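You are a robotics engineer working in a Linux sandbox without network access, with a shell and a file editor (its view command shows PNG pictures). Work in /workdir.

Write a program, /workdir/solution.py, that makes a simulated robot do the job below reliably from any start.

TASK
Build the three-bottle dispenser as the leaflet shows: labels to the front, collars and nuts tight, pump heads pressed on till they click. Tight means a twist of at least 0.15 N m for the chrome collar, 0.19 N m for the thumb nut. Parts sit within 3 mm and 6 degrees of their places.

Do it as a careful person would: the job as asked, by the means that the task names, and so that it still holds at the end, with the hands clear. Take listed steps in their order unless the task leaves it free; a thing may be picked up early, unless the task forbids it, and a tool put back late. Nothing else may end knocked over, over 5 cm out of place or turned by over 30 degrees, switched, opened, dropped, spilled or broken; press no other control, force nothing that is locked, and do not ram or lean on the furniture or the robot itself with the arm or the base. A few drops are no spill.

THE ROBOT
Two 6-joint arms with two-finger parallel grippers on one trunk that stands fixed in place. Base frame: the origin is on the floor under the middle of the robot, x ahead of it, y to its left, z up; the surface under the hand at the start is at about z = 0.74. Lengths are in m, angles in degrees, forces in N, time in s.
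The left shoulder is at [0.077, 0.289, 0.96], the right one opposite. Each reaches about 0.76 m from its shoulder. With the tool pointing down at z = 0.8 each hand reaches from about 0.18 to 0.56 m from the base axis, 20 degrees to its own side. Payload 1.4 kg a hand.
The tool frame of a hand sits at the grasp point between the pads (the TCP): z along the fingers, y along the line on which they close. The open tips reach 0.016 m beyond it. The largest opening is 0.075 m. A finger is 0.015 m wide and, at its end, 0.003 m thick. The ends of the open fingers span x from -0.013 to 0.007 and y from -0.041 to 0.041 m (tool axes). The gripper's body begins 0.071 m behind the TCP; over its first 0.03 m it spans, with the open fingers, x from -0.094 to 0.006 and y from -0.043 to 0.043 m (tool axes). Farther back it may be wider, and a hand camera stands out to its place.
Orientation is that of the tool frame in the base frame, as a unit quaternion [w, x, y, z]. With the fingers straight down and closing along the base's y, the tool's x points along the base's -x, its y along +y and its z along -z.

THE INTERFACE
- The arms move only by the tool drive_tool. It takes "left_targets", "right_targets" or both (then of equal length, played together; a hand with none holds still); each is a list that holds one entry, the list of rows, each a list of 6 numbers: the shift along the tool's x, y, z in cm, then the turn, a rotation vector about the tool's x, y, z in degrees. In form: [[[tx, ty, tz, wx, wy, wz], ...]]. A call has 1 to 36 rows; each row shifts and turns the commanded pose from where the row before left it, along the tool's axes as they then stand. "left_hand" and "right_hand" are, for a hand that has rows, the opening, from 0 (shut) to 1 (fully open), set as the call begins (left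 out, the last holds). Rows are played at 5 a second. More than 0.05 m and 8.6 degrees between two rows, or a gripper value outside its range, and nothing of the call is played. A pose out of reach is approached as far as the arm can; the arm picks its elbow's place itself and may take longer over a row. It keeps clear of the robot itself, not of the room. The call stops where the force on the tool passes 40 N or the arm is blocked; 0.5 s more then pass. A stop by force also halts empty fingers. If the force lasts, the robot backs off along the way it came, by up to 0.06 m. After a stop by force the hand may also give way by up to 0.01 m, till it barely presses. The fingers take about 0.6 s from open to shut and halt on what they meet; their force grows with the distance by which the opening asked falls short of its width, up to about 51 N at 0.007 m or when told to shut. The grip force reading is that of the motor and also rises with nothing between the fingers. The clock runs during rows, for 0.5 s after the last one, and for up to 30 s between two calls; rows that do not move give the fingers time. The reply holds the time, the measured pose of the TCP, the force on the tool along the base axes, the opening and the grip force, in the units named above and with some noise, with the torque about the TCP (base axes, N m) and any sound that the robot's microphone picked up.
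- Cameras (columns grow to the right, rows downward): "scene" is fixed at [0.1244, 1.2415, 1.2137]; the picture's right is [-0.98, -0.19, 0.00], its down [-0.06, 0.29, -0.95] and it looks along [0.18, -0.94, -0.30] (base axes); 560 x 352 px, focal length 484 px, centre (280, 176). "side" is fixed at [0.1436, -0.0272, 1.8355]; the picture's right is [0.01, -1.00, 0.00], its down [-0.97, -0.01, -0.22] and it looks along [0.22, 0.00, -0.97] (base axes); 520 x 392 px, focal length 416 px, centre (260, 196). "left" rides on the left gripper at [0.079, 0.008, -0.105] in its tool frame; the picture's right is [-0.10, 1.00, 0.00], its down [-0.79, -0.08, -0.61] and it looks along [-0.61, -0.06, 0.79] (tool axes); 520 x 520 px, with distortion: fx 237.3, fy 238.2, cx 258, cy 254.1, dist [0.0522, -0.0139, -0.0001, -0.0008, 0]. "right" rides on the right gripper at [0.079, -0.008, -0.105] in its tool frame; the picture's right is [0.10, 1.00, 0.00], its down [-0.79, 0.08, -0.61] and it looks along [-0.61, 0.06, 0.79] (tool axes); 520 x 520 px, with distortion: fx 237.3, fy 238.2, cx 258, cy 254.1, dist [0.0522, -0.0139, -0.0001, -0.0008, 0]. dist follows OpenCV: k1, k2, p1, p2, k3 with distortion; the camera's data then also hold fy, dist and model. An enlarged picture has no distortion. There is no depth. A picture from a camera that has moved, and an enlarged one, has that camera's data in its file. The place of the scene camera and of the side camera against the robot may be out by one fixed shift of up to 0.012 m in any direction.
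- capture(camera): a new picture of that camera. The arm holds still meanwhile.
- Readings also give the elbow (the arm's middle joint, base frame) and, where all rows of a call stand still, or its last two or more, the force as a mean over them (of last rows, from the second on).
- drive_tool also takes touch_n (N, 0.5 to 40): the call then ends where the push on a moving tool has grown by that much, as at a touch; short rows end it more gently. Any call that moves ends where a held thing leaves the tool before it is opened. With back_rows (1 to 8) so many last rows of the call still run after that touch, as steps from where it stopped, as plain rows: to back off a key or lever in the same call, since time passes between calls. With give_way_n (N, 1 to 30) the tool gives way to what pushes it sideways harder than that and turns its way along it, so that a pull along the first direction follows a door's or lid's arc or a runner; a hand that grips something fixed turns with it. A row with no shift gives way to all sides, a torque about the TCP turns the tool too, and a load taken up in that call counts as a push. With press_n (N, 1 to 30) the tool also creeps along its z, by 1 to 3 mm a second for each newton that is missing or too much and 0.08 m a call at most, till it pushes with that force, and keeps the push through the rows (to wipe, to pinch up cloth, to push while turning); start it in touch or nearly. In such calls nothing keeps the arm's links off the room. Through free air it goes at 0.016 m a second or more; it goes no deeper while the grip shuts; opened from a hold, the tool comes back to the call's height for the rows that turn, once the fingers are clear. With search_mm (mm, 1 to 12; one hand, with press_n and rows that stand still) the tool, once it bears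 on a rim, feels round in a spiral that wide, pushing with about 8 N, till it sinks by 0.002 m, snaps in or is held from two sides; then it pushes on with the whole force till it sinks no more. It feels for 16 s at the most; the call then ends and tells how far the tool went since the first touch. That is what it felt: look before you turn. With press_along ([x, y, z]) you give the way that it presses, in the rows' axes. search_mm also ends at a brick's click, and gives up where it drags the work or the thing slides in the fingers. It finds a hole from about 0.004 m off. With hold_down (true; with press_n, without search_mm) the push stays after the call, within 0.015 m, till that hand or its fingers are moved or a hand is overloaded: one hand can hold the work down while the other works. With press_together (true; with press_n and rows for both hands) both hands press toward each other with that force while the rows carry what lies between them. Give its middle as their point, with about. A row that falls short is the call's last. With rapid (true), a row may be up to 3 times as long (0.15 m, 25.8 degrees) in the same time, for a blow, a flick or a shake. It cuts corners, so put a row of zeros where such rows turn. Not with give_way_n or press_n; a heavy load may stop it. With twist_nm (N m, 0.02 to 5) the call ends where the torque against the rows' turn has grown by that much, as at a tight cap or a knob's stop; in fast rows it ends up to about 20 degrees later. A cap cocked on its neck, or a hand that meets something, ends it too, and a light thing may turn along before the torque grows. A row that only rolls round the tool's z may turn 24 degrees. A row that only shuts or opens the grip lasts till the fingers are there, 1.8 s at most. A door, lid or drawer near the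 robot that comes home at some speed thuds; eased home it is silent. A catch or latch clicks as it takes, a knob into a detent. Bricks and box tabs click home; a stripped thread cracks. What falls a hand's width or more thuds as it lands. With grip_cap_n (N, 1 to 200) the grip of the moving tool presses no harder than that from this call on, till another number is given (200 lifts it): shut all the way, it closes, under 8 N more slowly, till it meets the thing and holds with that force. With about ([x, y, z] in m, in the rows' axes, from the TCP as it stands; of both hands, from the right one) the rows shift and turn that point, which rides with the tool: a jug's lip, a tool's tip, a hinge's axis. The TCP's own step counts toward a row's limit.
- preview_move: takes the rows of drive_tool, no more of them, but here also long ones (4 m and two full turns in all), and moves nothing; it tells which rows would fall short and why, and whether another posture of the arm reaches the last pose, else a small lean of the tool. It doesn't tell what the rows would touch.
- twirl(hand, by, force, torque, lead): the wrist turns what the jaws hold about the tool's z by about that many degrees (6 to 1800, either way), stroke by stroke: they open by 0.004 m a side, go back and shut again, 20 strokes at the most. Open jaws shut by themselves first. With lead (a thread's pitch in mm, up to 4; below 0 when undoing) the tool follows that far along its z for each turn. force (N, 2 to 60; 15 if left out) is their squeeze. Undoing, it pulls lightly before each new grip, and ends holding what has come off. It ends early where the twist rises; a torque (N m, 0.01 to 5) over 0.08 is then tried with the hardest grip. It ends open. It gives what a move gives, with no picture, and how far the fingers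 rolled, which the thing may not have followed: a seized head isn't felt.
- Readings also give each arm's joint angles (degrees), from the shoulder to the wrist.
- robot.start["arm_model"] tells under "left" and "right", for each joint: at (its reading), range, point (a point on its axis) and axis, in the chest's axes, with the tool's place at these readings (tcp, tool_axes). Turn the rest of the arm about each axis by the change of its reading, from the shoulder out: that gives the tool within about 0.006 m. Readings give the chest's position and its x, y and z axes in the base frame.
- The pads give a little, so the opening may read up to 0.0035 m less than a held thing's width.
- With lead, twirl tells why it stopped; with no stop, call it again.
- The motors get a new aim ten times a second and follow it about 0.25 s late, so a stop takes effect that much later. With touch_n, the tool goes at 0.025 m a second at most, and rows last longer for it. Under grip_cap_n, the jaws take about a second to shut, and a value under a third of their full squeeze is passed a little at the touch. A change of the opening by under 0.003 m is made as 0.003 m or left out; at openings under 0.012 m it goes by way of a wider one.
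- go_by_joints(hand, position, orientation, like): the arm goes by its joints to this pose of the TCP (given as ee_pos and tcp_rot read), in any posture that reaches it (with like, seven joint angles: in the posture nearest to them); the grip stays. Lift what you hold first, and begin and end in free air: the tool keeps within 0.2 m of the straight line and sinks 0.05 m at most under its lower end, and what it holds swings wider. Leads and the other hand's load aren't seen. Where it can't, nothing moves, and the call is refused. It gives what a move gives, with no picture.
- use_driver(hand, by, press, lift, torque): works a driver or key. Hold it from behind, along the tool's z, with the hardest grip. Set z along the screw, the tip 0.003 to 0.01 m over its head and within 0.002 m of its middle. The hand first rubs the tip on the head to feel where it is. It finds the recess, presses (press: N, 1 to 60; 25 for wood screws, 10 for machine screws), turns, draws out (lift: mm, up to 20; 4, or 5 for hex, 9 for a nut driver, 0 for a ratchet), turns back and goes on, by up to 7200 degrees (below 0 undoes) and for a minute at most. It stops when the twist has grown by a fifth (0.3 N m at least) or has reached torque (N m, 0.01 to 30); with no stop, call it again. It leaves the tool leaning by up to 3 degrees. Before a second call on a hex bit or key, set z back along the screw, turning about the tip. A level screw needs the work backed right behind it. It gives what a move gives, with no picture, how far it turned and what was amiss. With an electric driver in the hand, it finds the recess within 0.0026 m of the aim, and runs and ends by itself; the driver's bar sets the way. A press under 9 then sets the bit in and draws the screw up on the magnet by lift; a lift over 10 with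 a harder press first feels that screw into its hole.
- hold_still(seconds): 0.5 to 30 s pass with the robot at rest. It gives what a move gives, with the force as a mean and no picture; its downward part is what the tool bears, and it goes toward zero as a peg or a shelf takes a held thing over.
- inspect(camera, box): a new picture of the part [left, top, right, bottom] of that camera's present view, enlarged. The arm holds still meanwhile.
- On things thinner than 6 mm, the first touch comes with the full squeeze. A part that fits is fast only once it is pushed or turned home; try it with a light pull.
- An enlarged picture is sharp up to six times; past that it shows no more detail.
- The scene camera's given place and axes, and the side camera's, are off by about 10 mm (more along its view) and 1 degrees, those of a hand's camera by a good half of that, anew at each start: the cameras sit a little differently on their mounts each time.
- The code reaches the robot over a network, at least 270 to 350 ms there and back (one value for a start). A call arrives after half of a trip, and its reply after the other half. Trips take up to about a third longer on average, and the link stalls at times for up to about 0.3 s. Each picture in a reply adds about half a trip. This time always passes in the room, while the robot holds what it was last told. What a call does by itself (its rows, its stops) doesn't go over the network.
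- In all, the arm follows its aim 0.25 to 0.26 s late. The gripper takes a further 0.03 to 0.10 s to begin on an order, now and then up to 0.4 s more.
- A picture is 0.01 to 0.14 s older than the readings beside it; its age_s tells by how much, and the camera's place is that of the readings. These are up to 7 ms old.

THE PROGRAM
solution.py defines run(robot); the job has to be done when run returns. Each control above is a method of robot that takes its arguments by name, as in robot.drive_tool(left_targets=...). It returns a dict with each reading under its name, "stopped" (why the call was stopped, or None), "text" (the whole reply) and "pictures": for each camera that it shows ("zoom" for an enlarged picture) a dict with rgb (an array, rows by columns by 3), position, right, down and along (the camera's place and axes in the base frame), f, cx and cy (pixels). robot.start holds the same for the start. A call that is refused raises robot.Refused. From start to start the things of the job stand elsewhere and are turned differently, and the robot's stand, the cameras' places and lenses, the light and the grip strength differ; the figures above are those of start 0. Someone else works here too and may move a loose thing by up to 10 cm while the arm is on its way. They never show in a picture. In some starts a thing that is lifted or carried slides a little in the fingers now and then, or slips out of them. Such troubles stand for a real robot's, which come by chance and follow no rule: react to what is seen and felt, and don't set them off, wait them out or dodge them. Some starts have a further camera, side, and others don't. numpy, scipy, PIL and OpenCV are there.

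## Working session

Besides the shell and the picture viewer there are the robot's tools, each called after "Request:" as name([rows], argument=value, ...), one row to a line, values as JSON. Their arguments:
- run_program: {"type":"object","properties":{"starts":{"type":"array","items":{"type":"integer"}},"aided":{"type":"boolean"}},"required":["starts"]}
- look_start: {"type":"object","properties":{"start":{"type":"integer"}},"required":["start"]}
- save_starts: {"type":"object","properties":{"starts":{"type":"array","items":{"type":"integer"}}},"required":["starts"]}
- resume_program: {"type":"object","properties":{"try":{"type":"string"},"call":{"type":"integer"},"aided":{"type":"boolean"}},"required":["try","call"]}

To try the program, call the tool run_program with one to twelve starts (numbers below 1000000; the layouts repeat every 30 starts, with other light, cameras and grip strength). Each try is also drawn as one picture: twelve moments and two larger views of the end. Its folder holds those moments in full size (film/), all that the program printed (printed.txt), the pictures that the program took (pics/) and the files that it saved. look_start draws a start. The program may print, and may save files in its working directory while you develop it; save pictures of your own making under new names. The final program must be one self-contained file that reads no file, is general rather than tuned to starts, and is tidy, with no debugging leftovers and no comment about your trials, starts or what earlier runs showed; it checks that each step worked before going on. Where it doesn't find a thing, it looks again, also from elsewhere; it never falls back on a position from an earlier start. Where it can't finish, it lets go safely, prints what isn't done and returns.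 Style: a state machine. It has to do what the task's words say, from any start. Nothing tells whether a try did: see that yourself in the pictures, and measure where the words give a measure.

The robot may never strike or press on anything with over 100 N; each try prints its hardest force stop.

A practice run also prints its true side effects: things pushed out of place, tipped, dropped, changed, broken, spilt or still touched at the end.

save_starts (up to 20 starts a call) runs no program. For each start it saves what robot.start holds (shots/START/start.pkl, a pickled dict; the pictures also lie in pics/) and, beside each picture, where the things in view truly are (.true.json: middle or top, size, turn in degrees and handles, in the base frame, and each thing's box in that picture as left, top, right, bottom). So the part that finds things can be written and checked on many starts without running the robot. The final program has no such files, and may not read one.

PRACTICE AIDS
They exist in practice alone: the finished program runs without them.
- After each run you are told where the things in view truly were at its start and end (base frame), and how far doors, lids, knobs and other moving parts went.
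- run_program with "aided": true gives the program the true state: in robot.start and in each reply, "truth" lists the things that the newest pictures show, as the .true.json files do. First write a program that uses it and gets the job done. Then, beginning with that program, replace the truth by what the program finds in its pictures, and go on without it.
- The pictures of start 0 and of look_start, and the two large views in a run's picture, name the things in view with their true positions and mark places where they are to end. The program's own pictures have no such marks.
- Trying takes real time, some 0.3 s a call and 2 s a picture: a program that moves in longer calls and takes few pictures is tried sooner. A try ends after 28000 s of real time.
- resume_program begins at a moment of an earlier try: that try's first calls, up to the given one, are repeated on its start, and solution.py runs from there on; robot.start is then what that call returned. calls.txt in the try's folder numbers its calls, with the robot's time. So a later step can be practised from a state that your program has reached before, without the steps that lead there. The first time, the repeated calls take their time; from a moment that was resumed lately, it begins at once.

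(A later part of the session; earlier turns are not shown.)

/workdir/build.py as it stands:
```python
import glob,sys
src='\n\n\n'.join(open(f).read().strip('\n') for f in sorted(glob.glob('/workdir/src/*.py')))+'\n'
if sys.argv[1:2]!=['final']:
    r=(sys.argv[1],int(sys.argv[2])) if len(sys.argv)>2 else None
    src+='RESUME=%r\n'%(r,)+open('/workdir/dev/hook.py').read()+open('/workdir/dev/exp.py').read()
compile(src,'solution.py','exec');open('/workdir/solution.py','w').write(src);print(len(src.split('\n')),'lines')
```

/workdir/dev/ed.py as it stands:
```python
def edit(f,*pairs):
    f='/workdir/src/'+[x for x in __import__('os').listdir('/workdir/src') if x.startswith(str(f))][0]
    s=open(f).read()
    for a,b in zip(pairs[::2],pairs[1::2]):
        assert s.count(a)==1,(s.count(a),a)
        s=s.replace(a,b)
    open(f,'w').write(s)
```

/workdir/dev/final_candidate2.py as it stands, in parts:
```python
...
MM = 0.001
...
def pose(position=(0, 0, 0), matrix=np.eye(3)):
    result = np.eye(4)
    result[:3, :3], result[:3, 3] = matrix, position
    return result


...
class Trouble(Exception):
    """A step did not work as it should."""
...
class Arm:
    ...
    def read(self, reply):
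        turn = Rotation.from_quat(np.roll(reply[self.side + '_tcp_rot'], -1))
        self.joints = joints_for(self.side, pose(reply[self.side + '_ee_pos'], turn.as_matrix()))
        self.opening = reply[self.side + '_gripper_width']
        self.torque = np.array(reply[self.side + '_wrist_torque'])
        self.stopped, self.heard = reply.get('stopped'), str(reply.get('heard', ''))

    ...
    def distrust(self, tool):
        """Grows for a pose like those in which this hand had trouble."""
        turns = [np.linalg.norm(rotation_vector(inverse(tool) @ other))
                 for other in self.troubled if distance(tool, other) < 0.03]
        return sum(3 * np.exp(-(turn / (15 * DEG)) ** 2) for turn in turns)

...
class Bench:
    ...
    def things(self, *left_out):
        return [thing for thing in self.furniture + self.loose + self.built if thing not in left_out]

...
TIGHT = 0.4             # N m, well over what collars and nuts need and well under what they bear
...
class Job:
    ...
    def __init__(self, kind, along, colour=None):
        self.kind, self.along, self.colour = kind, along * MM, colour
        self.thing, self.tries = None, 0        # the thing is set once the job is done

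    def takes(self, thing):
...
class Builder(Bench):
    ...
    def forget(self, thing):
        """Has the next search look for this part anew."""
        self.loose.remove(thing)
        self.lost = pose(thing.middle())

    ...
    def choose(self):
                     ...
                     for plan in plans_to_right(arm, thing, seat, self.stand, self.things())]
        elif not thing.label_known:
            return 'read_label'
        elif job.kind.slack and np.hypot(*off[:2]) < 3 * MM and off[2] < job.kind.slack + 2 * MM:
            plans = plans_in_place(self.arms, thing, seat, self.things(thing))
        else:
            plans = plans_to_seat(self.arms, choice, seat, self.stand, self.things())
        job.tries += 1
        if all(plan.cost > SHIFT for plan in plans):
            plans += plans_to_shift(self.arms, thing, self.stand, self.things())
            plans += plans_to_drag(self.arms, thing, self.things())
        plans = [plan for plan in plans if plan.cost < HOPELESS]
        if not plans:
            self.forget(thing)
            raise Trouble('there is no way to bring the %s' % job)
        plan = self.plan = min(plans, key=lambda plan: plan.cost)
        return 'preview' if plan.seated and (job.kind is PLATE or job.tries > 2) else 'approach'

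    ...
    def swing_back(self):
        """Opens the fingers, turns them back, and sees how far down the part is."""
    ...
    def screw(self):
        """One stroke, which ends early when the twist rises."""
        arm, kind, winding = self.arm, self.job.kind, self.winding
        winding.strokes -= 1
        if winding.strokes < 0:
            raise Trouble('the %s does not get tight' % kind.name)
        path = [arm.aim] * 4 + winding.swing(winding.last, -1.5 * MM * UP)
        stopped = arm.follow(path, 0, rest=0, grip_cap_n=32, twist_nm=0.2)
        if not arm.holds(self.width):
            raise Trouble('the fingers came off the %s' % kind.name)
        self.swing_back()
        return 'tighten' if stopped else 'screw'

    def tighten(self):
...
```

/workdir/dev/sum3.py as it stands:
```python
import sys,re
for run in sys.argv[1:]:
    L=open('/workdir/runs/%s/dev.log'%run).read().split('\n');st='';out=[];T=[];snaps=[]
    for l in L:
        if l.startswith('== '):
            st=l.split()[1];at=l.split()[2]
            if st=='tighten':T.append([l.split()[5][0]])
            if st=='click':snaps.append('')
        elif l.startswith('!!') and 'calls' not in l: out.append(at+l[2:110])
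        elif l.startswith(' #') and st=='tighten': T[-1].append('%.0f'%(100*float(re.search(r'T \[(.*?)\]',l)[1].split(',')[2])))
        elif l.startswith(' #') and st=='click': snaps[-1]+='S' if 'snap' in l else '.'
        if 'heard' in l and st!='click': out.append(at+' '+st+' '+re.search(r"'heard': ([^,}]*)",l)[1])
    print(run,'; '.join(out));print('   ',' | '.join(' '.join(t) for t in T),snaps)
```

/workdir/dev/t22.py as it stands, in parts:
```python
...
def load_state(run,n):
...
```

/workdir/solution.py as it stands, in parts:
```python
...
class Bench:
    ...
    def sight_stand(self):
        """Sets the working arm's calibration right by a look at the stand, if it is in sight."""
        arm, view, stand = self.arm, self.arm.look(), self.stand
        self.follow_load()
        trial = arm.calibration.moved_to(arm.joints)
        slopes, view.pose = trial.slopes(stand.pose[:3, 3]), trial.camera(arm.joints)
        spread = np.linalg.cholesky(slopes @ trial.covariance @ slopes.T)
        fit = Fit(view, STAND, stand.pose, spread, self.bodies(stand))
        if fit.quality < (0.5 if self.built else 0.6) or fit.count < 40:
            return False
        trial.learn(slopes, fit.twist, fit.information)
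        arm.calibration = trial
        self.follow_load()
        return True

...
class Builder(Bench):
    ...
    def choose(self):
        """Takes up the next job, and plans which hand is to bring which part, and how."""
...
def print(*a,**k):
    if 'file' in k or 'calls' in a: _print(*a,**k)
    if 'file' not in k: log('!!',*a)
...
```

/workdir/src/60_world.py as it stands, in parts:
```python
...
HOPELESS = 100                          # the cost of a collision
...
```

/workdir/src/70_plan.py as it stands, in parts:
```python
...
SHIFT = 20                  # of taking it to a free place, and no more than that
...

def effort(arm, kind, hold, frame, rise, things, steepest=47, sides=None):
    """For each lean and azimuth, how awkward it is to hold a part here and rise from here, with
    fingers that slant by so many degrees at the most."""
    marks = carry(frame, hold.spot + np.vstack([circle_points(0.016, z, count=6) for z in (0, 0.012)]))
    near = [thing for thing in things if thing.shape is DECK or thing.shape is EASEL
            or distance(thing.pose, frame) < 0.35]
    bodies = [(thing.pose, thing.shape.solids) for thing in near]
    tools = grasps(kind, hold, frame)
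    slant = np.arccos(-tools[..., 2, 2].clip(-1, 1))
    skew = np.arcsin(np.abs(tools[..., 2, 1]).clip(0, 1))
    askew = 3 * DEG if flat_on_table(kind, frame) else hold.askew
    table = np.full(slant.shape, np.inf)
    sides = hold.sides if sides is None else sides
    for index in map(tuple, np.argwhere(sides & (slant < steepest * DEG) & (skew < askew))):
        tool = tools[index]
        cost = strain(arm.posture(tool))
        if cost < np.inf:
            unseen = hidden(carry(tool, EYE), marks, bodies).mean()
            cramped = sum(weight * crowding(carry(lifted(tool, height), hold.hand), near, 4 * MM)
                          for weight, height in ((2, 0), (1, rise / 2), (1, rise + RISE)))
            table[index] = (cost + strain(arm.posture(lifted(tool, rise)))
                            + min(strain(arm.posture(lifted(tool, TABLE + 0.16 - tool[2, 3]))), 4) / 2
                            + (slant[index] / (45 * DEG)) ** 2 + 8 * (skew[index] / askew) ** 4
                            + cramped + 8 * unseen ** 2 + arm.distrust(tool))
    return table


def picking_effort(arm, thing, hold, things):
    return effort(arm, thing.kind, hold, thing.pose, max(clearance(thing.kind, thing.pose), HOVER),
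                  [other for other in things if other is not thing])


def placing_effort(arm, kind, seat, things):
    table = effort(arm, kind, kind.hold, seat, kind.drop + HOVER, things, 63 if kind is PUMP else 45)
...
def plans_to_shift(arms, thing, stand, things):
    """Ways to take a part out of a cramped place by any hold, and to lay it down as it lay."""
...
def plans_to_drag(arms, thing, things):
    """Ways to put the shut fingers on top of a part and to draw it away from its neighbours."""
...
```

```bash
cd /workdir; grep -n "HOPELESS =" src/*; grep -n "COLLAR = " -A2 src/60_world.py; cat > /tmp/e.py <<'EOF'
exec(open('/workdir/dev/ed.py').read())
edit(70,
'''def effort(arm, kind, hold, frame, rise, things, steepest=47, sides=None):
    """For each lean and azimuth, how awkward it is to hold a part here and rise from here, with
    fingers that slant by so many degrees at the most."""''',
'''def effort(arm, kind, hold, frame, rise, things, steepest=47, sides=None, blind=0):
    """For each lean and azimuth, how awkward it is to hold a part here and rise from here, with
    fingers that slant by so many degrees at the most. blind is the cost of seeing nothing of it."""''',
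'''+ cramped + 8 * unseen ** 2 + arm.distrust(tool))''',
'''+ cramped + 8 * unseen ** 2 + blind * unseen ** 8 + arm.distrust(tool))''',
'''                  [other for other in things if other is not thing])


def placing''','''                  [other for other in things if other is not thing], blind=50)


def placing''')
edit(80,
'''        self.thing, self.tries = None, 0        # the thing is set once the job is done
''','''        self.thing = None               # is set once the job is done
        self.tries = self.shifts = 0
''',
'''        if all(plan.cost > SHIFT for plan in plans):
            plans += plans_to_shift(self.arms, thing, self.stand, self.things())
            plans += plans_to_drag(self.arms, thing, self.things())
        plans = [plan for plan in plans if plan.cost < HOPELESS]
        if not plans:
            self.forget(thing)
            raise Trouble('there is no way to bring the %s' % job)
        plan = self.plan = min(plans, key=lambda plan: plan.cost)
''','''        detours = []
        if all(plan.cost > min(SHIFT * (1 + job.shifts), HOPELESS) for plan in plans):
            detours += plans_to_shift(self.arms, thing, self.stand, self.things())
            detours += plans_to_drag(self.arms, thing, self.things())
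        plans = [plan for plan in plans + detours if plan.cost < HOPELESS]
        if not plans:
            self.forget(thing)
            raise Trouble('there is no way to bring the %s' % job)
        plan = self.plan = min(plans, key=lambda plan: plan.cost)
        job.shifts += plan in detours
''',
'''        self.swing_back()
        return 'tighten' if stopped else 'screw'
''','''        stiff = stopped or arm.torque[2] > TIGHT / 2
        self.swing_back()
        down = self.plan.thing.pose[2, 3] < self.plan.goal[2, 3] + 0.4 * MM
        return 'tighten' if stiff or down else 'screw'
''',
'''grip_cap_n=32, twist_nm=0.2)''','''grip_cap_n=32, twist_nm=TIGHT / 2)''')
EOF
python3 /tmp/e.py; grep -n -B8 -A3 "!! *align" runs/032_start69/dev.log | cut -c1-170 | head -60
```

```text
src/60_world.py:7:HOPELESS = 100                          # the cost of a collision
96:COLLAR = Kind('collar', collar_shape(), pale, [0], [Hold(31.6, 2.5)], [(90, 0), (180, 0)],
97-              draw=16, seat=95.2, drop=38.5, slack=5.8)
98-PLATE = Kind('plate', plate_shape(), pale, range(-90, 90, 3),
828-== lift @505 1420s real2075 nut -116
829- #506 1421s l n4 [ -6.3   0.5 -13.8]  F [ 0.1 -0.6 -1.5] T [0.01, 0.01, 0.01] w24.6 f60   
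830-  v507 nut q0.92 n60 sh0.75 d [-0.1 -0.6  0.2  0.1  0.3  0.3] at [-143.1 -290.7    9.7] tilt0.4 yaw0.3 vs truth [ 0.5 21.8  2.7] yaw 0 (tilt 0)
831-== bring @507 1421s real2077 nut -116
832- #508 1427s l n23 [ 114.6  159.5 -149.3]  F [ 0.1 -0.1  0.2] T [0.06, 0.0, 0.03] w24.6 f60   
833-== align @508 1427s real2082 nut -116
834-  v509 STAND q0.66 n31 sh0.15 d [-0.9 -0.1 -0.1  0.1  0.1 -0.1] at [-0.9 -0.1 -0.1] tilt0.1 yaw-1.5 
835-  v510 nut q0.94 n61 sh0.75 d [ 0.  -0.1 -0.1 -0.1 -0.  -0. ] at [   2.1 -116.2  113.9] tilt0.4 yaw13.4 vs truth [ 6.1 18.7 -0.1] yaw 0 (tilt 0)
836:!! align: the stand is not where it was
837-== recover @510 1427s real2085 nut -116
838- #511 1430s l n3 [-3.6  0.1 -9.3]  F [-0.3 -0.2 -1.1] T [-0.01, -0.04, -0.01] w24.6 f60   
839-  v512 nut q0.94 n61 sh0.75 d [ 0.  -0.1 -0.1 -0.  -0.  -0. ] at [   3.  -116.5  118.2] tilt0.3 yaw13.4 vs truth [ 7.  18.4  1.2] yaw 0 (tilt 0)
840-== bring @512 1430s real2088 nut -116
841- #513 1434s l n8 [ 3.5 -2.1  6.1]  F [0.2 0.1 0.1] T [0.05, 0.03, 0.01] w24.6 f60   
842-== align @513 1434s real2090 nut -116
843-  v514 STAND q0.69 n34 sh0.16 d [-1.7 -0.3 -0.3  0.   0.2 -0. ] at [-1.7 -0.3 -0.3] tilt0.2 yaw-1.5 
844-  v515 nut q0.94 n61 sh0.75 d [ 0. -0.  0.  0.  0.  0.] at [  -0.5 -115.4  116.4] tilt0.2 yaw13.5 vs truth [ 5.5 18.5 -0.6] yaw 0 (tilt 0)
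845:!! align: the stand is not where it was
846-== recover @515 1434s real2092 nut -116
847- #516 1436s l n3 [-3.7  0.1 -9.3]  F [-0.1 -0.1 -1.5] T [-0.01, -0.05, 0.03] w24.6 f60   
848-  v517 nut q0.94 n61 sh0.75 d [ 0. -0. -0.  0. -0. -0.] at [   1.5 -116.5  121.5] tilt0.1 yaw13.6 vs truth [ 6.5 18.4  0.5] yaw 0 (tilt 0)
```

```bash
cd /workdir; cat > /tmp/e.py <<'EOF'
exec(open('/workdir/dev/ed.py').read())
edit(75,'fit.count < 40','fit.count < 25')
EOF
python3 /tmp/e.py; cat dev/exp.py; python3 build.py final && cp solution.py dev/final_candidate3.py && python3 build.py && python3 -m pyflakes solution.py 2>&1 | head; awk 'length>104' dev/final_candidate3.py; cat > /tmp/t.py <<'EOF'
exec(open('/workdir/dev/t22.py').read().split("if __name__")[0])
for run,ns in (('032_start62',(520,537)),):
  for n in ns:
    b=load_state(run,n)
    for j in b.jobs:j.shifts=0
    print(b.choose(),b.plan.cost,b.plan.seated,b.job.shifts)
EOF
python3 /tmp/t.py
```

```text
def experiment(b): return Dev.t>4200
2250 lines
2374 lines
python3.13: No module named pyflakes
approach 21.626280799035314 False 0
preview 11.923269124272615 True 0
```

Request:
run_program(starts=[62,61,64,65,68,71,72,75], aided=true)

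```text
start 62: the program ran to its end; ended at 2342 s after 995 calls; force stops 0; side effects: none; picture: runs/033_start62/film.png
truly, at the start (base frame, m): square shampoo bottle middle [0.543, 0.327, 0.789], turned -37.0 degrees; white pump middle [0.65, -0.202, 0.795], turned -90.0 degrees; square body wash bottle middle [0.534, 0.407, 0.789], turned 22.0 degrees; white pump middle [0.65, -0.25, 0.795], turned -90.0 degrees; square hand soap bottle middle [0.556, 0.236, 0.789], turned -55.0 degrees; white pump middle [0.65, -0.298, 0.795], turned -90.0 degrees; locking plate middle [0.63, 0.35, 0.754], turned -90.0 degrees; chrome collar middle [0.534, -0.186, 0.747], turned -35.0 degrees; pump head middle [0.376, -0.049, 0.75], turned -92.0 degrees; chrome collar middle [0.454, -0.282, 0.747], turned -60.0 degrees; pump head middle [0.43, -0.157, 0.75], turned -127.0 degrees; chrome collar middle [0.575, -0.282, 0.747], turned -106.0 degrees; pump head middle [0.477, -0.345, 0.75], turned -71.0 degrees; thumb nut middle [0.38, -0.245, 0.747], turned -122.0 degrees; thumb nut middle [0.384, -0.302, 0.747], turned 48.0 degrees
truly, at the end (base frame, m): square shampoo bottle middle [0.52, 0.113, 0.795], turned -89.0 degrees; white pump middle [0.521, 0.052, 0.825], turned -98.0 degrees; square body wash bottle middle [0.521, 0.051, 0.795], turned -90.0 degrees; white pump middle [0.522, -0.01, 0.825], turned -73.0 degrees; square hand soap bottle middle [0.521, -0.011, 0.795], turned -90.0 degrees; white pump middle [0.521, 0.113, 0.825], turned -66.0 degrees; locking plate middle [0.52, 0.05, 0.834], turned -90.0 degrees; chrome collar middle [0.52, 0.113, 0.842], turned 17.0 degrees; pump head middle [0.512, 0.113, 0.874], turned -90.0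 degrees; chrome collar middle [0.521, -0.011, 0.842], turned 26.0 degrees; pump head middle [0.512, 0.052, 0.874], turned -91.0 degrees; chrome collar middle [0.521, 0.051, 0.842], turned -110.0 degrees; pump head middle [0.512, -0.01, 0.874], turned -90.0 degrees; thumb nut middle [0.521, 0.167, 0.843], turned -123.0 degrees; thumb nut middle [0.521, -0.065, 0.843], turned 111.0 degrees
calls 995 time 2341.9 real 3928

start 61: the program ran to its end; ended at 1978 s after 848 calls; force stops 0; side effects: none; picture: runs/033_start61/film.png
truly, at the start (base frame, m): square shampoo bottle middle [0.453, 0.365, 0.789], turned -99.0 degrees; white pump middle [0.65, -0.202, 0.795], turned -90.0 degrees; square body wash bottle middle [0.421, 0.477, 0.789], turned -130.0 degrees; white pump middle [0.65, -0.25, 0.795], turned -90.0 degrees; square hand soap bottle middle [0.446, 0.253, 0.789], turned -106.0 degrees; white pump middle [0.65, -0.298, 0.795], turned -90.0 degrees; locking plate middle [0.63, 0.35, 0.754], turned -90.0 degrees; chrome collar middle [0.535, -0.122, 0.747], turned -115.0 degrees; pump head middle [0.441, -0.083, 0.75], turned 147.0 degrees; chrome collar middle [0.549, -0.253, 0.747], turned -87.0 degrees; pump head middle [0.479, -0.202, 0.75], turned -95.0 degrees; chrome collar middle [0.491, -0.298, 0.747], turned -110.0 degrees; pump head middle [0.399, -0.359, 0.75], turned -102.0 degrees; thumb nut middle [0.372, -0.151, 0.747], turned 44.0 degrees; thumb nut middle [0.409, -0.299, 0.747], turned 165.0 degrees; dispenser stand middle [0.52, 0.05, 0.795], turned -90.0 degrees
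truly, at the end (base frame, m): square shampoo bottle middle [0.521, 0.113, 0.795], turned -90.0 degrees; white pump middle [0.521, 0.114, 0.825], turned -36.0 degrees; square body wash bottle middle [0.52, 0.051, 0.795], turned -91.0 degrees; white pump middle [0.521, -0.01, 0.825], turned -85.0 degrees; square hand soap bottle middle [0.521, -0.011, 0.795], turned -91.0 degrees; white pump middle [0.521, 0.052, 0.825], turned -45.0 degrees; locking plate middle [0.52, 0.051, 0.834], turned -91.0 degrees; chrome collar middle [0.521, -0.011, 0.842], turned -168.0 degrees; pump head middle [0.511, 0.114, 0.874], turned -90.0 degrees; chrome collar middle [0.52, 0.051, 0.842], turned -54.0 degrees; pump head middle [0.511, 0.052, 0.874], turned -91.0 degrees; chrome collar middle [0.521, 0.113, 0.842], turned -59.0 degrees; pump head middle [0.512, -0.01, 0.875], turned -91.0 degrees; thumb nut middle [0.521, 0.167, 0.843], turned 61.0 degrees; thumb nut middle [0.52, -0.065, 0.843], turned -119.0 degrees
calls 848 time 1978.3 real 3220

start 64: the program ran to its end; ended at 2067 s after 758 calls; force stops 0; side effects: none; picture: runs/033_start64/film.png
truly, at the start (base frame, m): square shampoo bottle middle [0.353, 0.445, 0.789], turned -76.0 degrees; white pump middle [0.55, -0.152, 0.795], turned -90.0 degrees; square body wash bottle middle [0.34, 0.528, 0.789], turned -41.0 degrees; white pump middle [0.55, -0.2, 0.795], turned -90.0 degrees; square hand soap bottle middle [0.337, 0.219, 0.789], turned -11.0 degrees; white pump middle [0.55, -0.248, 0.795], turned -90.0 degrees; locking plate middle [0.53, 0.4, 0.754], turned -90.0 degrees; chrome collar middle [0.512, -0.071, 0.747], turned 15.0 degrees; pump head middle [0.336, -0.054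, 0.75], turned -133.0 degrees; chrome collar middle [0.446, -0.082, 0.747], turned -94.0 degrees; pump head middle [0.381, -0.143, 0.75], turned -95.0 degrees; chrome collar middle [0.448, -0.196, 0.747], turned -15.0 degrees; pump head middle [0.36, -0.25, 0.75], turned -96.0 degrees; thumb nut middle [0.258, -0.116, 0.747], turned -73.0 degrees; thumb nut middle [0.284, -0.244, 0.747], turned -81.0 degrees; dispenser stand middle [0.42, 0.1, 0.795], turned -90.0 degrees
truly, at the end (base frame, m): square shampoo bottle middle [0.421, 0.162, 0.795], turned -92.0 degrees; white pump middle [0.421, 0.101, 0.825], turned -108.0 degrees; square body wash bottle middle [0.42, 0.101, 0.795], turned -90.0 degrees; white pump middle [0.422, 0.039, 0.825], turned -82.0 degrees; square hand soap bottle middle [0.421, 0.039, 0.795], turned -91.0 degrees; white pump middle [0.422, 0.162, 0.825], turned -99.0 degrees; locking plate middle [0.422, 0.1, 0.834], turned -90.0 degrees; chrome collar middle [0.421, 0.039, 0.842], turned 32.0 degrees; pump head middle [0.412, 0.162, 0.874], turned -90.0 degrees; chrome collar middle [0.421, 0.162, 0.842], turned -126.0 degrees; pump head middle [0.411, 0.1, 0.875], turned -90.0 degrees; chrome collar middle [0.42, 0.101, 0.842], turned 9.0 degrees; pump head middle [0.412, 0.039, 0.874], turned -90.0 degrees; thumb nut middle [0.421, 0.216, 0.843], turned 40.0 degrees; thumb nut middle [0.421, -0.016, 0.843], turned -95.0 degrees
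calls 758 time 2066.6 real 3046

start 65: the program ran to its end; ended at 1981 s after 779 calls; force stops 0; side effects: none; picture: runs/033_start65/film.png
truly, at the start (base frame, m): square shampoo bottle middle [0.266, 0.308, 0.789], turned -63.0 degrees; white pump middle [0.55, -0.202, 0.795], turned -90.0 degrees; square body wash bottle middle [0.375, 0.461, 0.789], turned -126.0 degrees; white pump middle [0.55, -0.25, 0.795], turned -90.0 degrees; square hand soap bottle middle [0.357, 0.249, 0.789], turned -155.0 degrees; white pump middle [0.55, -0.298, 0.795], turned -90.0 degrees; locking plate middle [0.53, 0.35, 0.754], turned -90.0 degrees; chrome collar middle [0.529, -0.09, 0.747], turned -58.0 degrees; pump head middle [0.381, -0.164, 0.75], turned 9.0 degrees; chrome collar middle [0.448, -0.168, 0.747], turned -3.0 degrees; pump head middle [0.398, -0.255, 0.75], turned 85.0 degrees; chrome collar middle [0.488, -0.269, 0.747], turned -63.0 degrees; pump head middle [0.386, -0.355, 0.75], turned -93.0 degrees; thumb nut middle [0.3, -0.121, 0.747], turned 15.0 degrees; thumb nut middle [0.333, -0.172, 0.747], turned -95.0 degrees; dispenser stand middle [0.42, 0.05, 0.795], turned -90.0 degrees
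truly, at the end (base frame, m): square shampoo bottle middle [0.421, 0.113, 0.795], turned -90.0 degrees; white pump middle [0.421, 0.051, 0.825], turned -26.0 degrees; square body wash bottle middle [0.42, 0.051, 0.795], turned -91.0 degrees; white pump middle [0.421, -0.012, 0.825], turned -98.0 degrees; square hand soap bottle middle [0.42, -0.012, 0.795], turned -91.0 degrees; white pump middle [0.422, 0.114, 0.825], turned -94.0 degrees; locking plate middle [0.42, 0.051, 0.834], turned -91.0 degrees; chrome collar middle [0.42, -0.012, 0.842], turned -58.0 degrees; pump head middle [0.412, 0.051, 0.874], turned -91.0 degrees; chrome collar middle [0.421, 0.113, 0.842], turned -63.0 degrees; pump head middle [0.412, -0.012, 0.874], turned -90.0 degrees; chrome collar middle [0.42, 0.051, 0.842], turned -55.0 degrees; pump head middle [0.412, 0.114, 0.874], turned -90.0 degrees; thumb nut middle [0.421, 0.167, 0.843], turned -20.0 degrees; thumb nut middle [0.42, -0.065, 0.843], turned -82.0 degrees
calls 779 time 1980.5 real 3044

start 68: the program ran to its end; ended at 2318 s after 905 calls; force stops 0; side effects: none; picture: runs/033_start68/film.png
truly, at the start (base frame, m): square shampoo bottle middle [0.341, 0.285, 0.789], turned -66.0 degrees; white pump middle [0.6, -0.202, 0.795], turned -90.0 degrees; square body wash bottle middle [0.345, 0.494, 0.789], turned 120.0 degrees; white pump middle [0.6, -0.25, 0.795], turned -90.0 degrees; square hand soap bottle middle [0.387, 0.14, 0.789], turned 4.0 degrees; white pump middle [0.6, -0.298, 0.795], turned -90.0 degrees; locking plate middle [0.58, 0.35, 0.754], turned -90.0 degrees; chrome collar middle [0.623, -0.063, 0.747], turned -69.0 degrees; pump head middle [0.419, -0.165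, 0.75], turned -96.0 degrees; chrome collar middle [0.509, -0.217, 0.747], turned -83.0 degrees; pump head middle [0.436, -0.229, 0.75], turned -82.0 degrees; chrome collar middle [0.488, -0.304, 0.747], turned 132.0 degrees; pump head middle [0.42, -0.302, 0.75], turned -80.0 degrees; thumb nut middle [0.315, -0.144, 0.747], turned -115.0 degrees; thumb nut middle [0.354, -0.27, 0.747], turned -81.0 degrees; dispenser stand middle [0.47, 0.05, 0.795], turned -90.0 degrees
truly, at the end (base frame, m): square shampoo bottle middle [0.47, 0.112, 0.795], turned -90.0 degrees; white pump middle [0.471, 0.112, 0.825], turned -52.0 degrees; square body wash bottle middle [0.471, 0.051, 0.795], turned -90.0 degrees; white pump middle [0.472, -0.011, 0.825], turned -80.0 degrees; square hand soap bottle middle [0.471, -0.012, 0.795], turned -90.0 degrees; white pump middle [0.471, 0.052, 0.825], turned -77.0 degrees; locking plate middle [0.471, 0.049, 0.834], turned -90.0 degrees; chrome collar middle [0.471, -0.012, 0.842], turned -83.0 degrees; pump head middle [0.462, 0.112, 0.875], turned -90.0 degrees; chrome collar middle [0.47, 0.112, 0.842], turned -110.0 degrees; pump head middle [0.462, -0.011, 0.874], turned -91.0 degrees; chrome collar middle [0.471, 0.051, 0.842], turned 133.0 degrees; pump head middle [0.462, 0.052, 0.874], turned -91.0 degrees; thumb nut middle [0.471, 0.166, 0.843], turned -125.0 degrees; thumb nut middle [0.471, -0.066, 0.843], turned -20.0 degrees
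calls 905 time 2318.0 real 3555

start 71: the program ran to its end; ended at 1957 s after 816 calls; force stops 0; side effects: none; picture: runs/033_start71/film.png
truly, at the start (base frame, m): square shampoo bottle middle [0.428, 0.334, 0.789], turned -76.0 degrees; white pump middle [0.6, -0.202, 0.795], turned -90.0 degrees; square body wash bottle middle [0.347, 0.447, 0.789], turned -41.0 degrees; white pump middle [0.6, -0.25, 0.795], turned -90.0 degrees; square hand soap bottle middle [0.475, 0.242, 0.789], turned 175.0 degrees; white pump middle [0.6, -0.298, 0.795], turned -90.0 degrees; locking plate middle [0.58, 0.35, 0.754], turned -90.0 degrees; chrome collar middle [0.533, -0.188, 0.747], turned -114.0 degrees; pump head middle [0.402, -0.16, 0.75], turned -117.0 degrees; chrome collar middle [0.561, -0.124, 0.747], turned 115.0 degrees; pump head middle [0.443, -0.254, 0.75], turned -84.0 degrees; chrome collar middle [0.548, -0.289, 0.747], turned -92.0 degrees; pump head middle [0.435, -0.369, 0.75], turned 135.0 degrees; thumb nut middle [0.314, -0.193, 0.747], turned -98.0 degrees; thumb nut middle [0.363, -0.266, 0.747], turned -35.0 degrees
truly, at the end (base frame, m): square shampoo bottle middle [0.468, 0.113, 0.795], turned -92.0 degrees; white pump middle [0.468, 0.112, 0.825], turned -39.0 degrees; square body wash bottle middle [0.465, 0.052, 0.795], turned -92.0 degrees; white pump middle [0.463, -0.011, 0.825], turned -126.0 degrees; square hand soap bottle middle [0.463, -0.011, 0.795], turned -93.0 degrees; white pump middle [0.465, 0.052, 0.825], turned -104.0 degrees; locking plate middle [0.466, 0.05, 0.834], turned -92.0 degrees; chrome collar middle [0.468, 0.113, 0.842], turned -98.0 degrees; pump head middle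 [0.459, 0.113, 0.874], turned -93.0 degrees; chrome collar middle [0.465, 0.052, 0.842], turned 105.0 degrees; pump head middle [0.455, 0.052, 0.874], turned -93.0 degrees; chrome collar middle [0.463, -0.011, 0.842], turned -74.0 degrees; pump head middle [0.454, -0.01, 0.874], turned -93.0 degrees; thumb nut middle [0.47, 0.167, 0.843], turned -83.0 degrees; thumb nut middle [0.461, -0.065, 0.843], turned 21.0 degrees
calls 816 time 1956.4 real 3094

start 72: the program ran to its end; ended at 4336 s after 1008 calls; force stops 0; side effects: none; picture: runs/033_start72/film.png
truly, at the start (base frame, m): square shampoo bottle middle [0.309, 0.365, 0.789], turned -53.0 degrees; white pump middle [0.55, -0.202, 0.795], turned -90.0 degrees; square body wash bottle middle [0.317, 0.451, 0.789], turned -126.0 degrees; white pump middle [0.55, -0.25, 0.795], turned -90.0 degrees; square hand soap bottle middle [0.366, 0.257, 0.789], turned 46.0 degrees; white pump middle [0.55, -0.298, 0.795], turned -90.0 degrees; locking plate middle [0.532, 0.348, 0.754], turned -91.0 degrees; chrome collar middle [0.414, -0.133, 0.747], turned -110.0 degrees; pump head middle [0.338, -0.178, 0.75], turned -51.0 degrees; chrome collar middle [0.478, -0.239, 0.747], turned -123.0 degrees; pump head middle [0.372, -0.255, 0.75], turned -95.0 degrees; chrome collar middle [0.394, -0.368, 0.747], turned -71.0 degrees; pump head middle [0.401, -0.309, 0.75], turned -89.0 degrees; thumb nut middle [0.332, -0.092, 0.747], turned 116.0 degrees; thumb nut middle [0.296, -0.311, 0.747], turned -72.0 degrees; dispenser stand middle [0.42, 0.05, 0.795], turned -90.0 degrees
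truly, at the end (base frame, m): square shampoo bottle middle [0.42, 0.093, 0.799], turned -90.0 degrees; white pump middle [0.42, 0.031, 0.83], turned -105.0 degrees; square body wash bottle middle [0.42, 0.039, 0.801], turned -90.0 degrees; white pump middle [0.42, -0.013, 0.825], turned -139.0 degrees; square hand soap bottle middle [0.421, -0.014, 0.795], turned -90.0 degrees; white pump middle [0.42, 0.078, 0.824], turned -156.0 degrees; locking plate middle [0.532, 0.348, 0.754], turned -91.0 degrees; chrome collar middle [0.42, 0.07, 0.84], turned -147.0 degrees; pump head middle [0.338, -0.178, 0.75], turned -51.0 degrees; chrome collar middle [0.503, 0.112, 0.748], turned -49.0 degrees; pump head middle [0.372, -0.255, 0.75], turned -95.0 degrees; chrome collar middle [0.394, -0.368, 0.747], turned -71.0 degrees; pump head middle [0.401, -0.309, 0.75], turned -89.0 degrees; thumb nut middle [0.332, -0.092, 0.747], turned 116.0 degrees; thumb nut middle [0.296, -0.311, 0.747], turned -72.0 degrees; dispenser stand middle [0.42, 0.049, 0.795], turned -90.0 degrees
calls 1008 time 4334.5 real 5594

start 75: the program ran to its end; ended at 1865 s after 796 calls; force stops 0; side effects: none; picture: runs/033_start75/film.png
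truly, at the start (base frame, m): square shampoo bottle middle [0.554, 0.22, 0.789], turned -61.0 degrees; white pump middle [0.65, -0.302, 0.795], turned -90.0 degrees; square body wash bottle middle [0.529, 0.325, 0.789], turned 165.0 degrees; white pump middle [0.65, -0.35, 0.795], turned -90.0 degrees; square hand soap bottle middle [0.387, 0.101, 0.789], turned -153.0 degrees; white pump middle [0.65, -0.398, 0.795], turned -90.0 degrees; locking plate middle [0.63, 0.25, 0.754], turned -90.0 degrees; chrome collar middle [0.544, -0.252, 0.747], turned 17.0 degrees; pump head middle [0.459, -0.226, 0.75], turned -147.0 degrees; chrome collar middle [0.484, -0.308, 0.747], turned -100.0 degrees; pump head middle [0.45, -0.357, 0.75], turned -97.0 degrees; chrome collar middle [0.563, -0.344, 0.747], turned -93.0 degrees; pump head middle [0.448, -0.464, 0.75], turned -37.0 degrees; thumb nut middle [0.384, -0.323, 0.747], turned -94.0 degrees; thumb nut middle [0.353, -0.273, 0.747], turned -99.0 degrees
truly, at the end (base frame, m): square shampoo bottle middle [0.521, 0.013, 0.795], turned -90.0 degrees; white pump middle [0.521, 0.014, 0.825], turned -99.0 degrees; square body wash bottle middle [0.52, -0.049, 0.795], turned -91.0 degrees; white pump middle [0.521, -0.111, 0.825], turned -81.0 degrees; square hand soap bottle middle [0.521, -0.111, 0.795], turned -91.0 degrees; white pump middle [0.521, -0.049, 0.825], turned -80.0 degrees; locking plate middle [0.52, -0.05, 0.834], turned -90.0 degrees; chrome collar middle [0.521, 0.013, 0.842], turned 3.0 degrees; pump head middle [0.512, -0.049, 0.874], turned -90.0 degrees; chrome collar middle [0.521, -0.111, 0.842], turned -132.0 degrees; pump head middle [0.512, 0.014, 0.875], turned -91.0 degrees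; chrome collar middle [0.52, -0.049, 0.842], turned -109.0 degrees; pump head middle [0.511, -0.111, 0.874], turned -90.0 degrees; thumb nut middle [0.52, -0.165, 0.843], turned -35.0 degrees; thumb nut middle [0.52, 0.067, 0.843], turned -10.0 degrees
calls 796 time 1864.9 real 3049
```

```bash
cd /workdir; python3 dev/sum3.py 033_start{61,62,64,65,68,71,72,75} | cut -c1-1500
```

```text
033_start61 @625 screw: the fingers came off the nut; @847 The dispenser is built.
    c 1 8 15 19 31 46 | c -1 6 4 4 7 6 10 3 4 1 5 3 5 3 5 -1 | c 0 4 3 2 8 3 2 3 5 4 5 3 8 4 5 -1 | c 1 35 41 50 | c -1 5 3 1 3 6 5 6 4 7 4 1 7 6 2 -2 | c 2 4 10 20 32 45 | n -2 3 7 3 4 5 6 7 6 5 7 6 9 7 6 1 | n -3 5 7 4 6 4 7 3 4 7 6 10 6 3 6 -7 | n -2 4 9 3 1 3 7 2 4 10 5 4 8 18 25 4 | n 3 62 | n -6 6 3 5 3 2 0 6 3 2 6 11 3 5 1 -4 | n 0 3 1 5 6 6 3 7 4 4 9 7 5 7 4 -2 | n 4 10 17 31 36 50 ['S.', 'S.', 'S.']
033_start62 @434 grip: the fingers missed the collar; @994 The dispenser is built.
    c 0 4 4 5 6 6 6 7 10 5 4 5 6 5 7 1 | c -2 6 2 4 3 7 5 7 6 15 26 35 45 | c -1 4 5 4 4 7 8 5 8 3 6 6 9 3 5 -4 | c -1 7 7 5 7 2 5 6 9 3 6 4 4 6 4 0 | c -6 5 5 5 5 7 3 5 5 5 5 8 3 5 4 1 | c -3 31 46 | c -5 6 4 4 9 5 0 4 6 7 4 5 7 0 7 -1 | c 1 6 5 6 7 4 2 2 4 5 3 6 2 3 4 3 | c -1 23 24 39 50 | n -1 7 1 4 7 3 7 6 7 3 3 8 6 8 6 -8 | n -5 4 3 3 6 8 2 6 9 4 0 6 7 4 10 -3 | n -6 9 7 7 5 9 7 5 7 6 5 6 5 5 3 -1 | n -4 4 4 5 3 7 6 5 4 3 11 19 25 26 45 | n -4 6 1 6 5 6 5 3 8 4 5 6 6 2 3 -3 | n 0 8 6 2 5 3 8 10 3 4 5 2 8 5 6 -2 | n -2 3 3 6 3 0 4 3 2 7 3 6 4 -1 4 -4 | n -15 19 25 37 48 ['S.', 'S.', 'S.']
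033_start64 @757 The dispenser is built.
    c 0 8 6 9 10 7 16 28 32 44 | c -3 5 3 6 6 6 3 8 5 3 6 3 3 3 8 -4 | c -1 7 8 4 5 6 9 13 15 27 38 16 46 | c -2 5 7 4 7 2 5 7 5 5 3 5 3 5 6 -4 | c -2 9 15 18 32 46 | n 1 24 33 42 | n 1 3 16 18 30 39 51 ['S.', 'S.', 'S.']
033_start65 @208 approach: the collar is not where it was; @777 The dispenser is built.
    c 0 1 5 5 5 6 7 4 3 8 6 5 7 4 7 -5 | c -1 7 5 9 6 6 1 5 4 3 3 3 8 2 5 -5 | c 0 20 29 45 | c 0 1 4 2 5 5 3 4 6 3 8 1 4 3 6 -1 | c -1 22 32 48 | c 3 2 7 6 4 7 4 10 10 2 3 8 4 7 3 2 | c 0 26 36 50 | n -5 4 5 0 7 16 26 32 43 | n -3 6 4 6 5 7 5 3 4 9 2 3 5 3 4 0 | n -4 4 2 3 3 6 5 5 5 7 5 2 2 9 4 -8 | n -1 12 -4 10 51 ['S.', 'S.', 'S.']
033_start68 @158 bring: the left hand did not arrive (stopped in row 12 (left hand): the held thing left the tool; the comma; @631 bring: the right hand did not arrive (stopped in row 5 (right hand): the held thing left the tool; the comm; @648 approach: the nut is not where it was; @785 screw: the fingers came off the nut; @840 bring: the right hand did not arrive (stopped in row 10 (right hand): the held thing left the tool; the com; @904 The dispenser is built.
    c -7 6 3 5 1 5 6 3 5 7 5 4 6 1 9 -4 | c -2 6 5 3 6 -1 6 4 3 5 4 5 5 5 5 -8 | c -2 3 16 26 41 52 | c -1 6 4 8 9 1 5 5 5 5 4 4 5 6 7 -3 | c -2 4 3 9 10 10 4 12 17 27 36 45 55 | c 3 3 6 4 4 8 6 5 5 6 6 7 7 2 5 -2 | c -4 25 39 54 | n -3 3 6 6 9 1 2 7 5 7 1 3 3 8 5 1 | n -9 15 21 39 42 | n -1 3 4 5 3 6 4 6 3 7 3 6 4 7 5 -1 | n -6 6 4 3 4 6 4 6 2 5 11 8 20 26 30 -1 | n -1 6 5 1 1 3 3 3 5 4 2 3 2 3 6 -2 | n -3 1 -6 30 57 ['S.', 'S.', 'S.']
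033_start71 @686 screw: the fingers came off the nut; @815 The dispenser is built.
    c -4 4 6 5 4 7 7 6 3 6 3 5 7 4 3 -2 | c 0 4 3 7 1 3 5 2 4 3 4 5 7 7 4 -1 | c -5 5 7 4 4 7 5 5 3 6 3 4 8 22 22 -2 | c -1 21 42 | c -4 10 4 2 4 9 5 6 6 4 6 7 2 3 7 -3 | c 1 6 9 6 8 12 9 16 24 32 44 | c 0 2 3 1 3 4 7 2 4 4 4 6 7 1 5 -2 | c -1 18 23 32 53 | n 3 10 4 9 3 6 7 5 6 5 7 7 7 5 5 -1 | n -2 36 23 11 4 41 50 | n -5 4 4 2 4 4 4 3 6 -1 6 5 5 4 8 -2 | n -3 -1 3 1 1 2 1 0 -1 3 1 5 0 4 5 0 | n -4 21 5 21 60 ['S.', 'S.', 'S.']
033_start72 @285 screw: the fingers came off the collar; @653 insert: the collar does not go down; @716 screw: the fingers came off the collar
    c -7 11 27 40 0 3 -1 3 1 4 6 4 6 5 4 1 | c -5 -1 -2 3 2 2 8 1 8 3 1 4 5 4 5 -1 []
033_start75 @795 The dispenser is built.
    c -2 5 6 6 5 4 6 6 4 5 4 3 6 2 4 -2 | c -1 8 16 24 38 46 | c -4 6 2 4 5 4 1 3 2 8 7 5 2 5 6 -3 | c -1 18 22 41 49 | c -5 1 3 4 6 2 8 5 6 11 21 31 13 32 40 2 | c 0 21 43 | n -6 3 5 7 1 5 7 6 4 6 6 6 6 1 6 -2 | n -3 8 6 3 6 6 5 5 10 5 7 7 5 10 9 0 | n 2 33 24 11 0 -11 26 56 | n -1 4 3 5 6 4 7 12 12 23 30 39 49 ['.S.', 'S.', 'S.']
```

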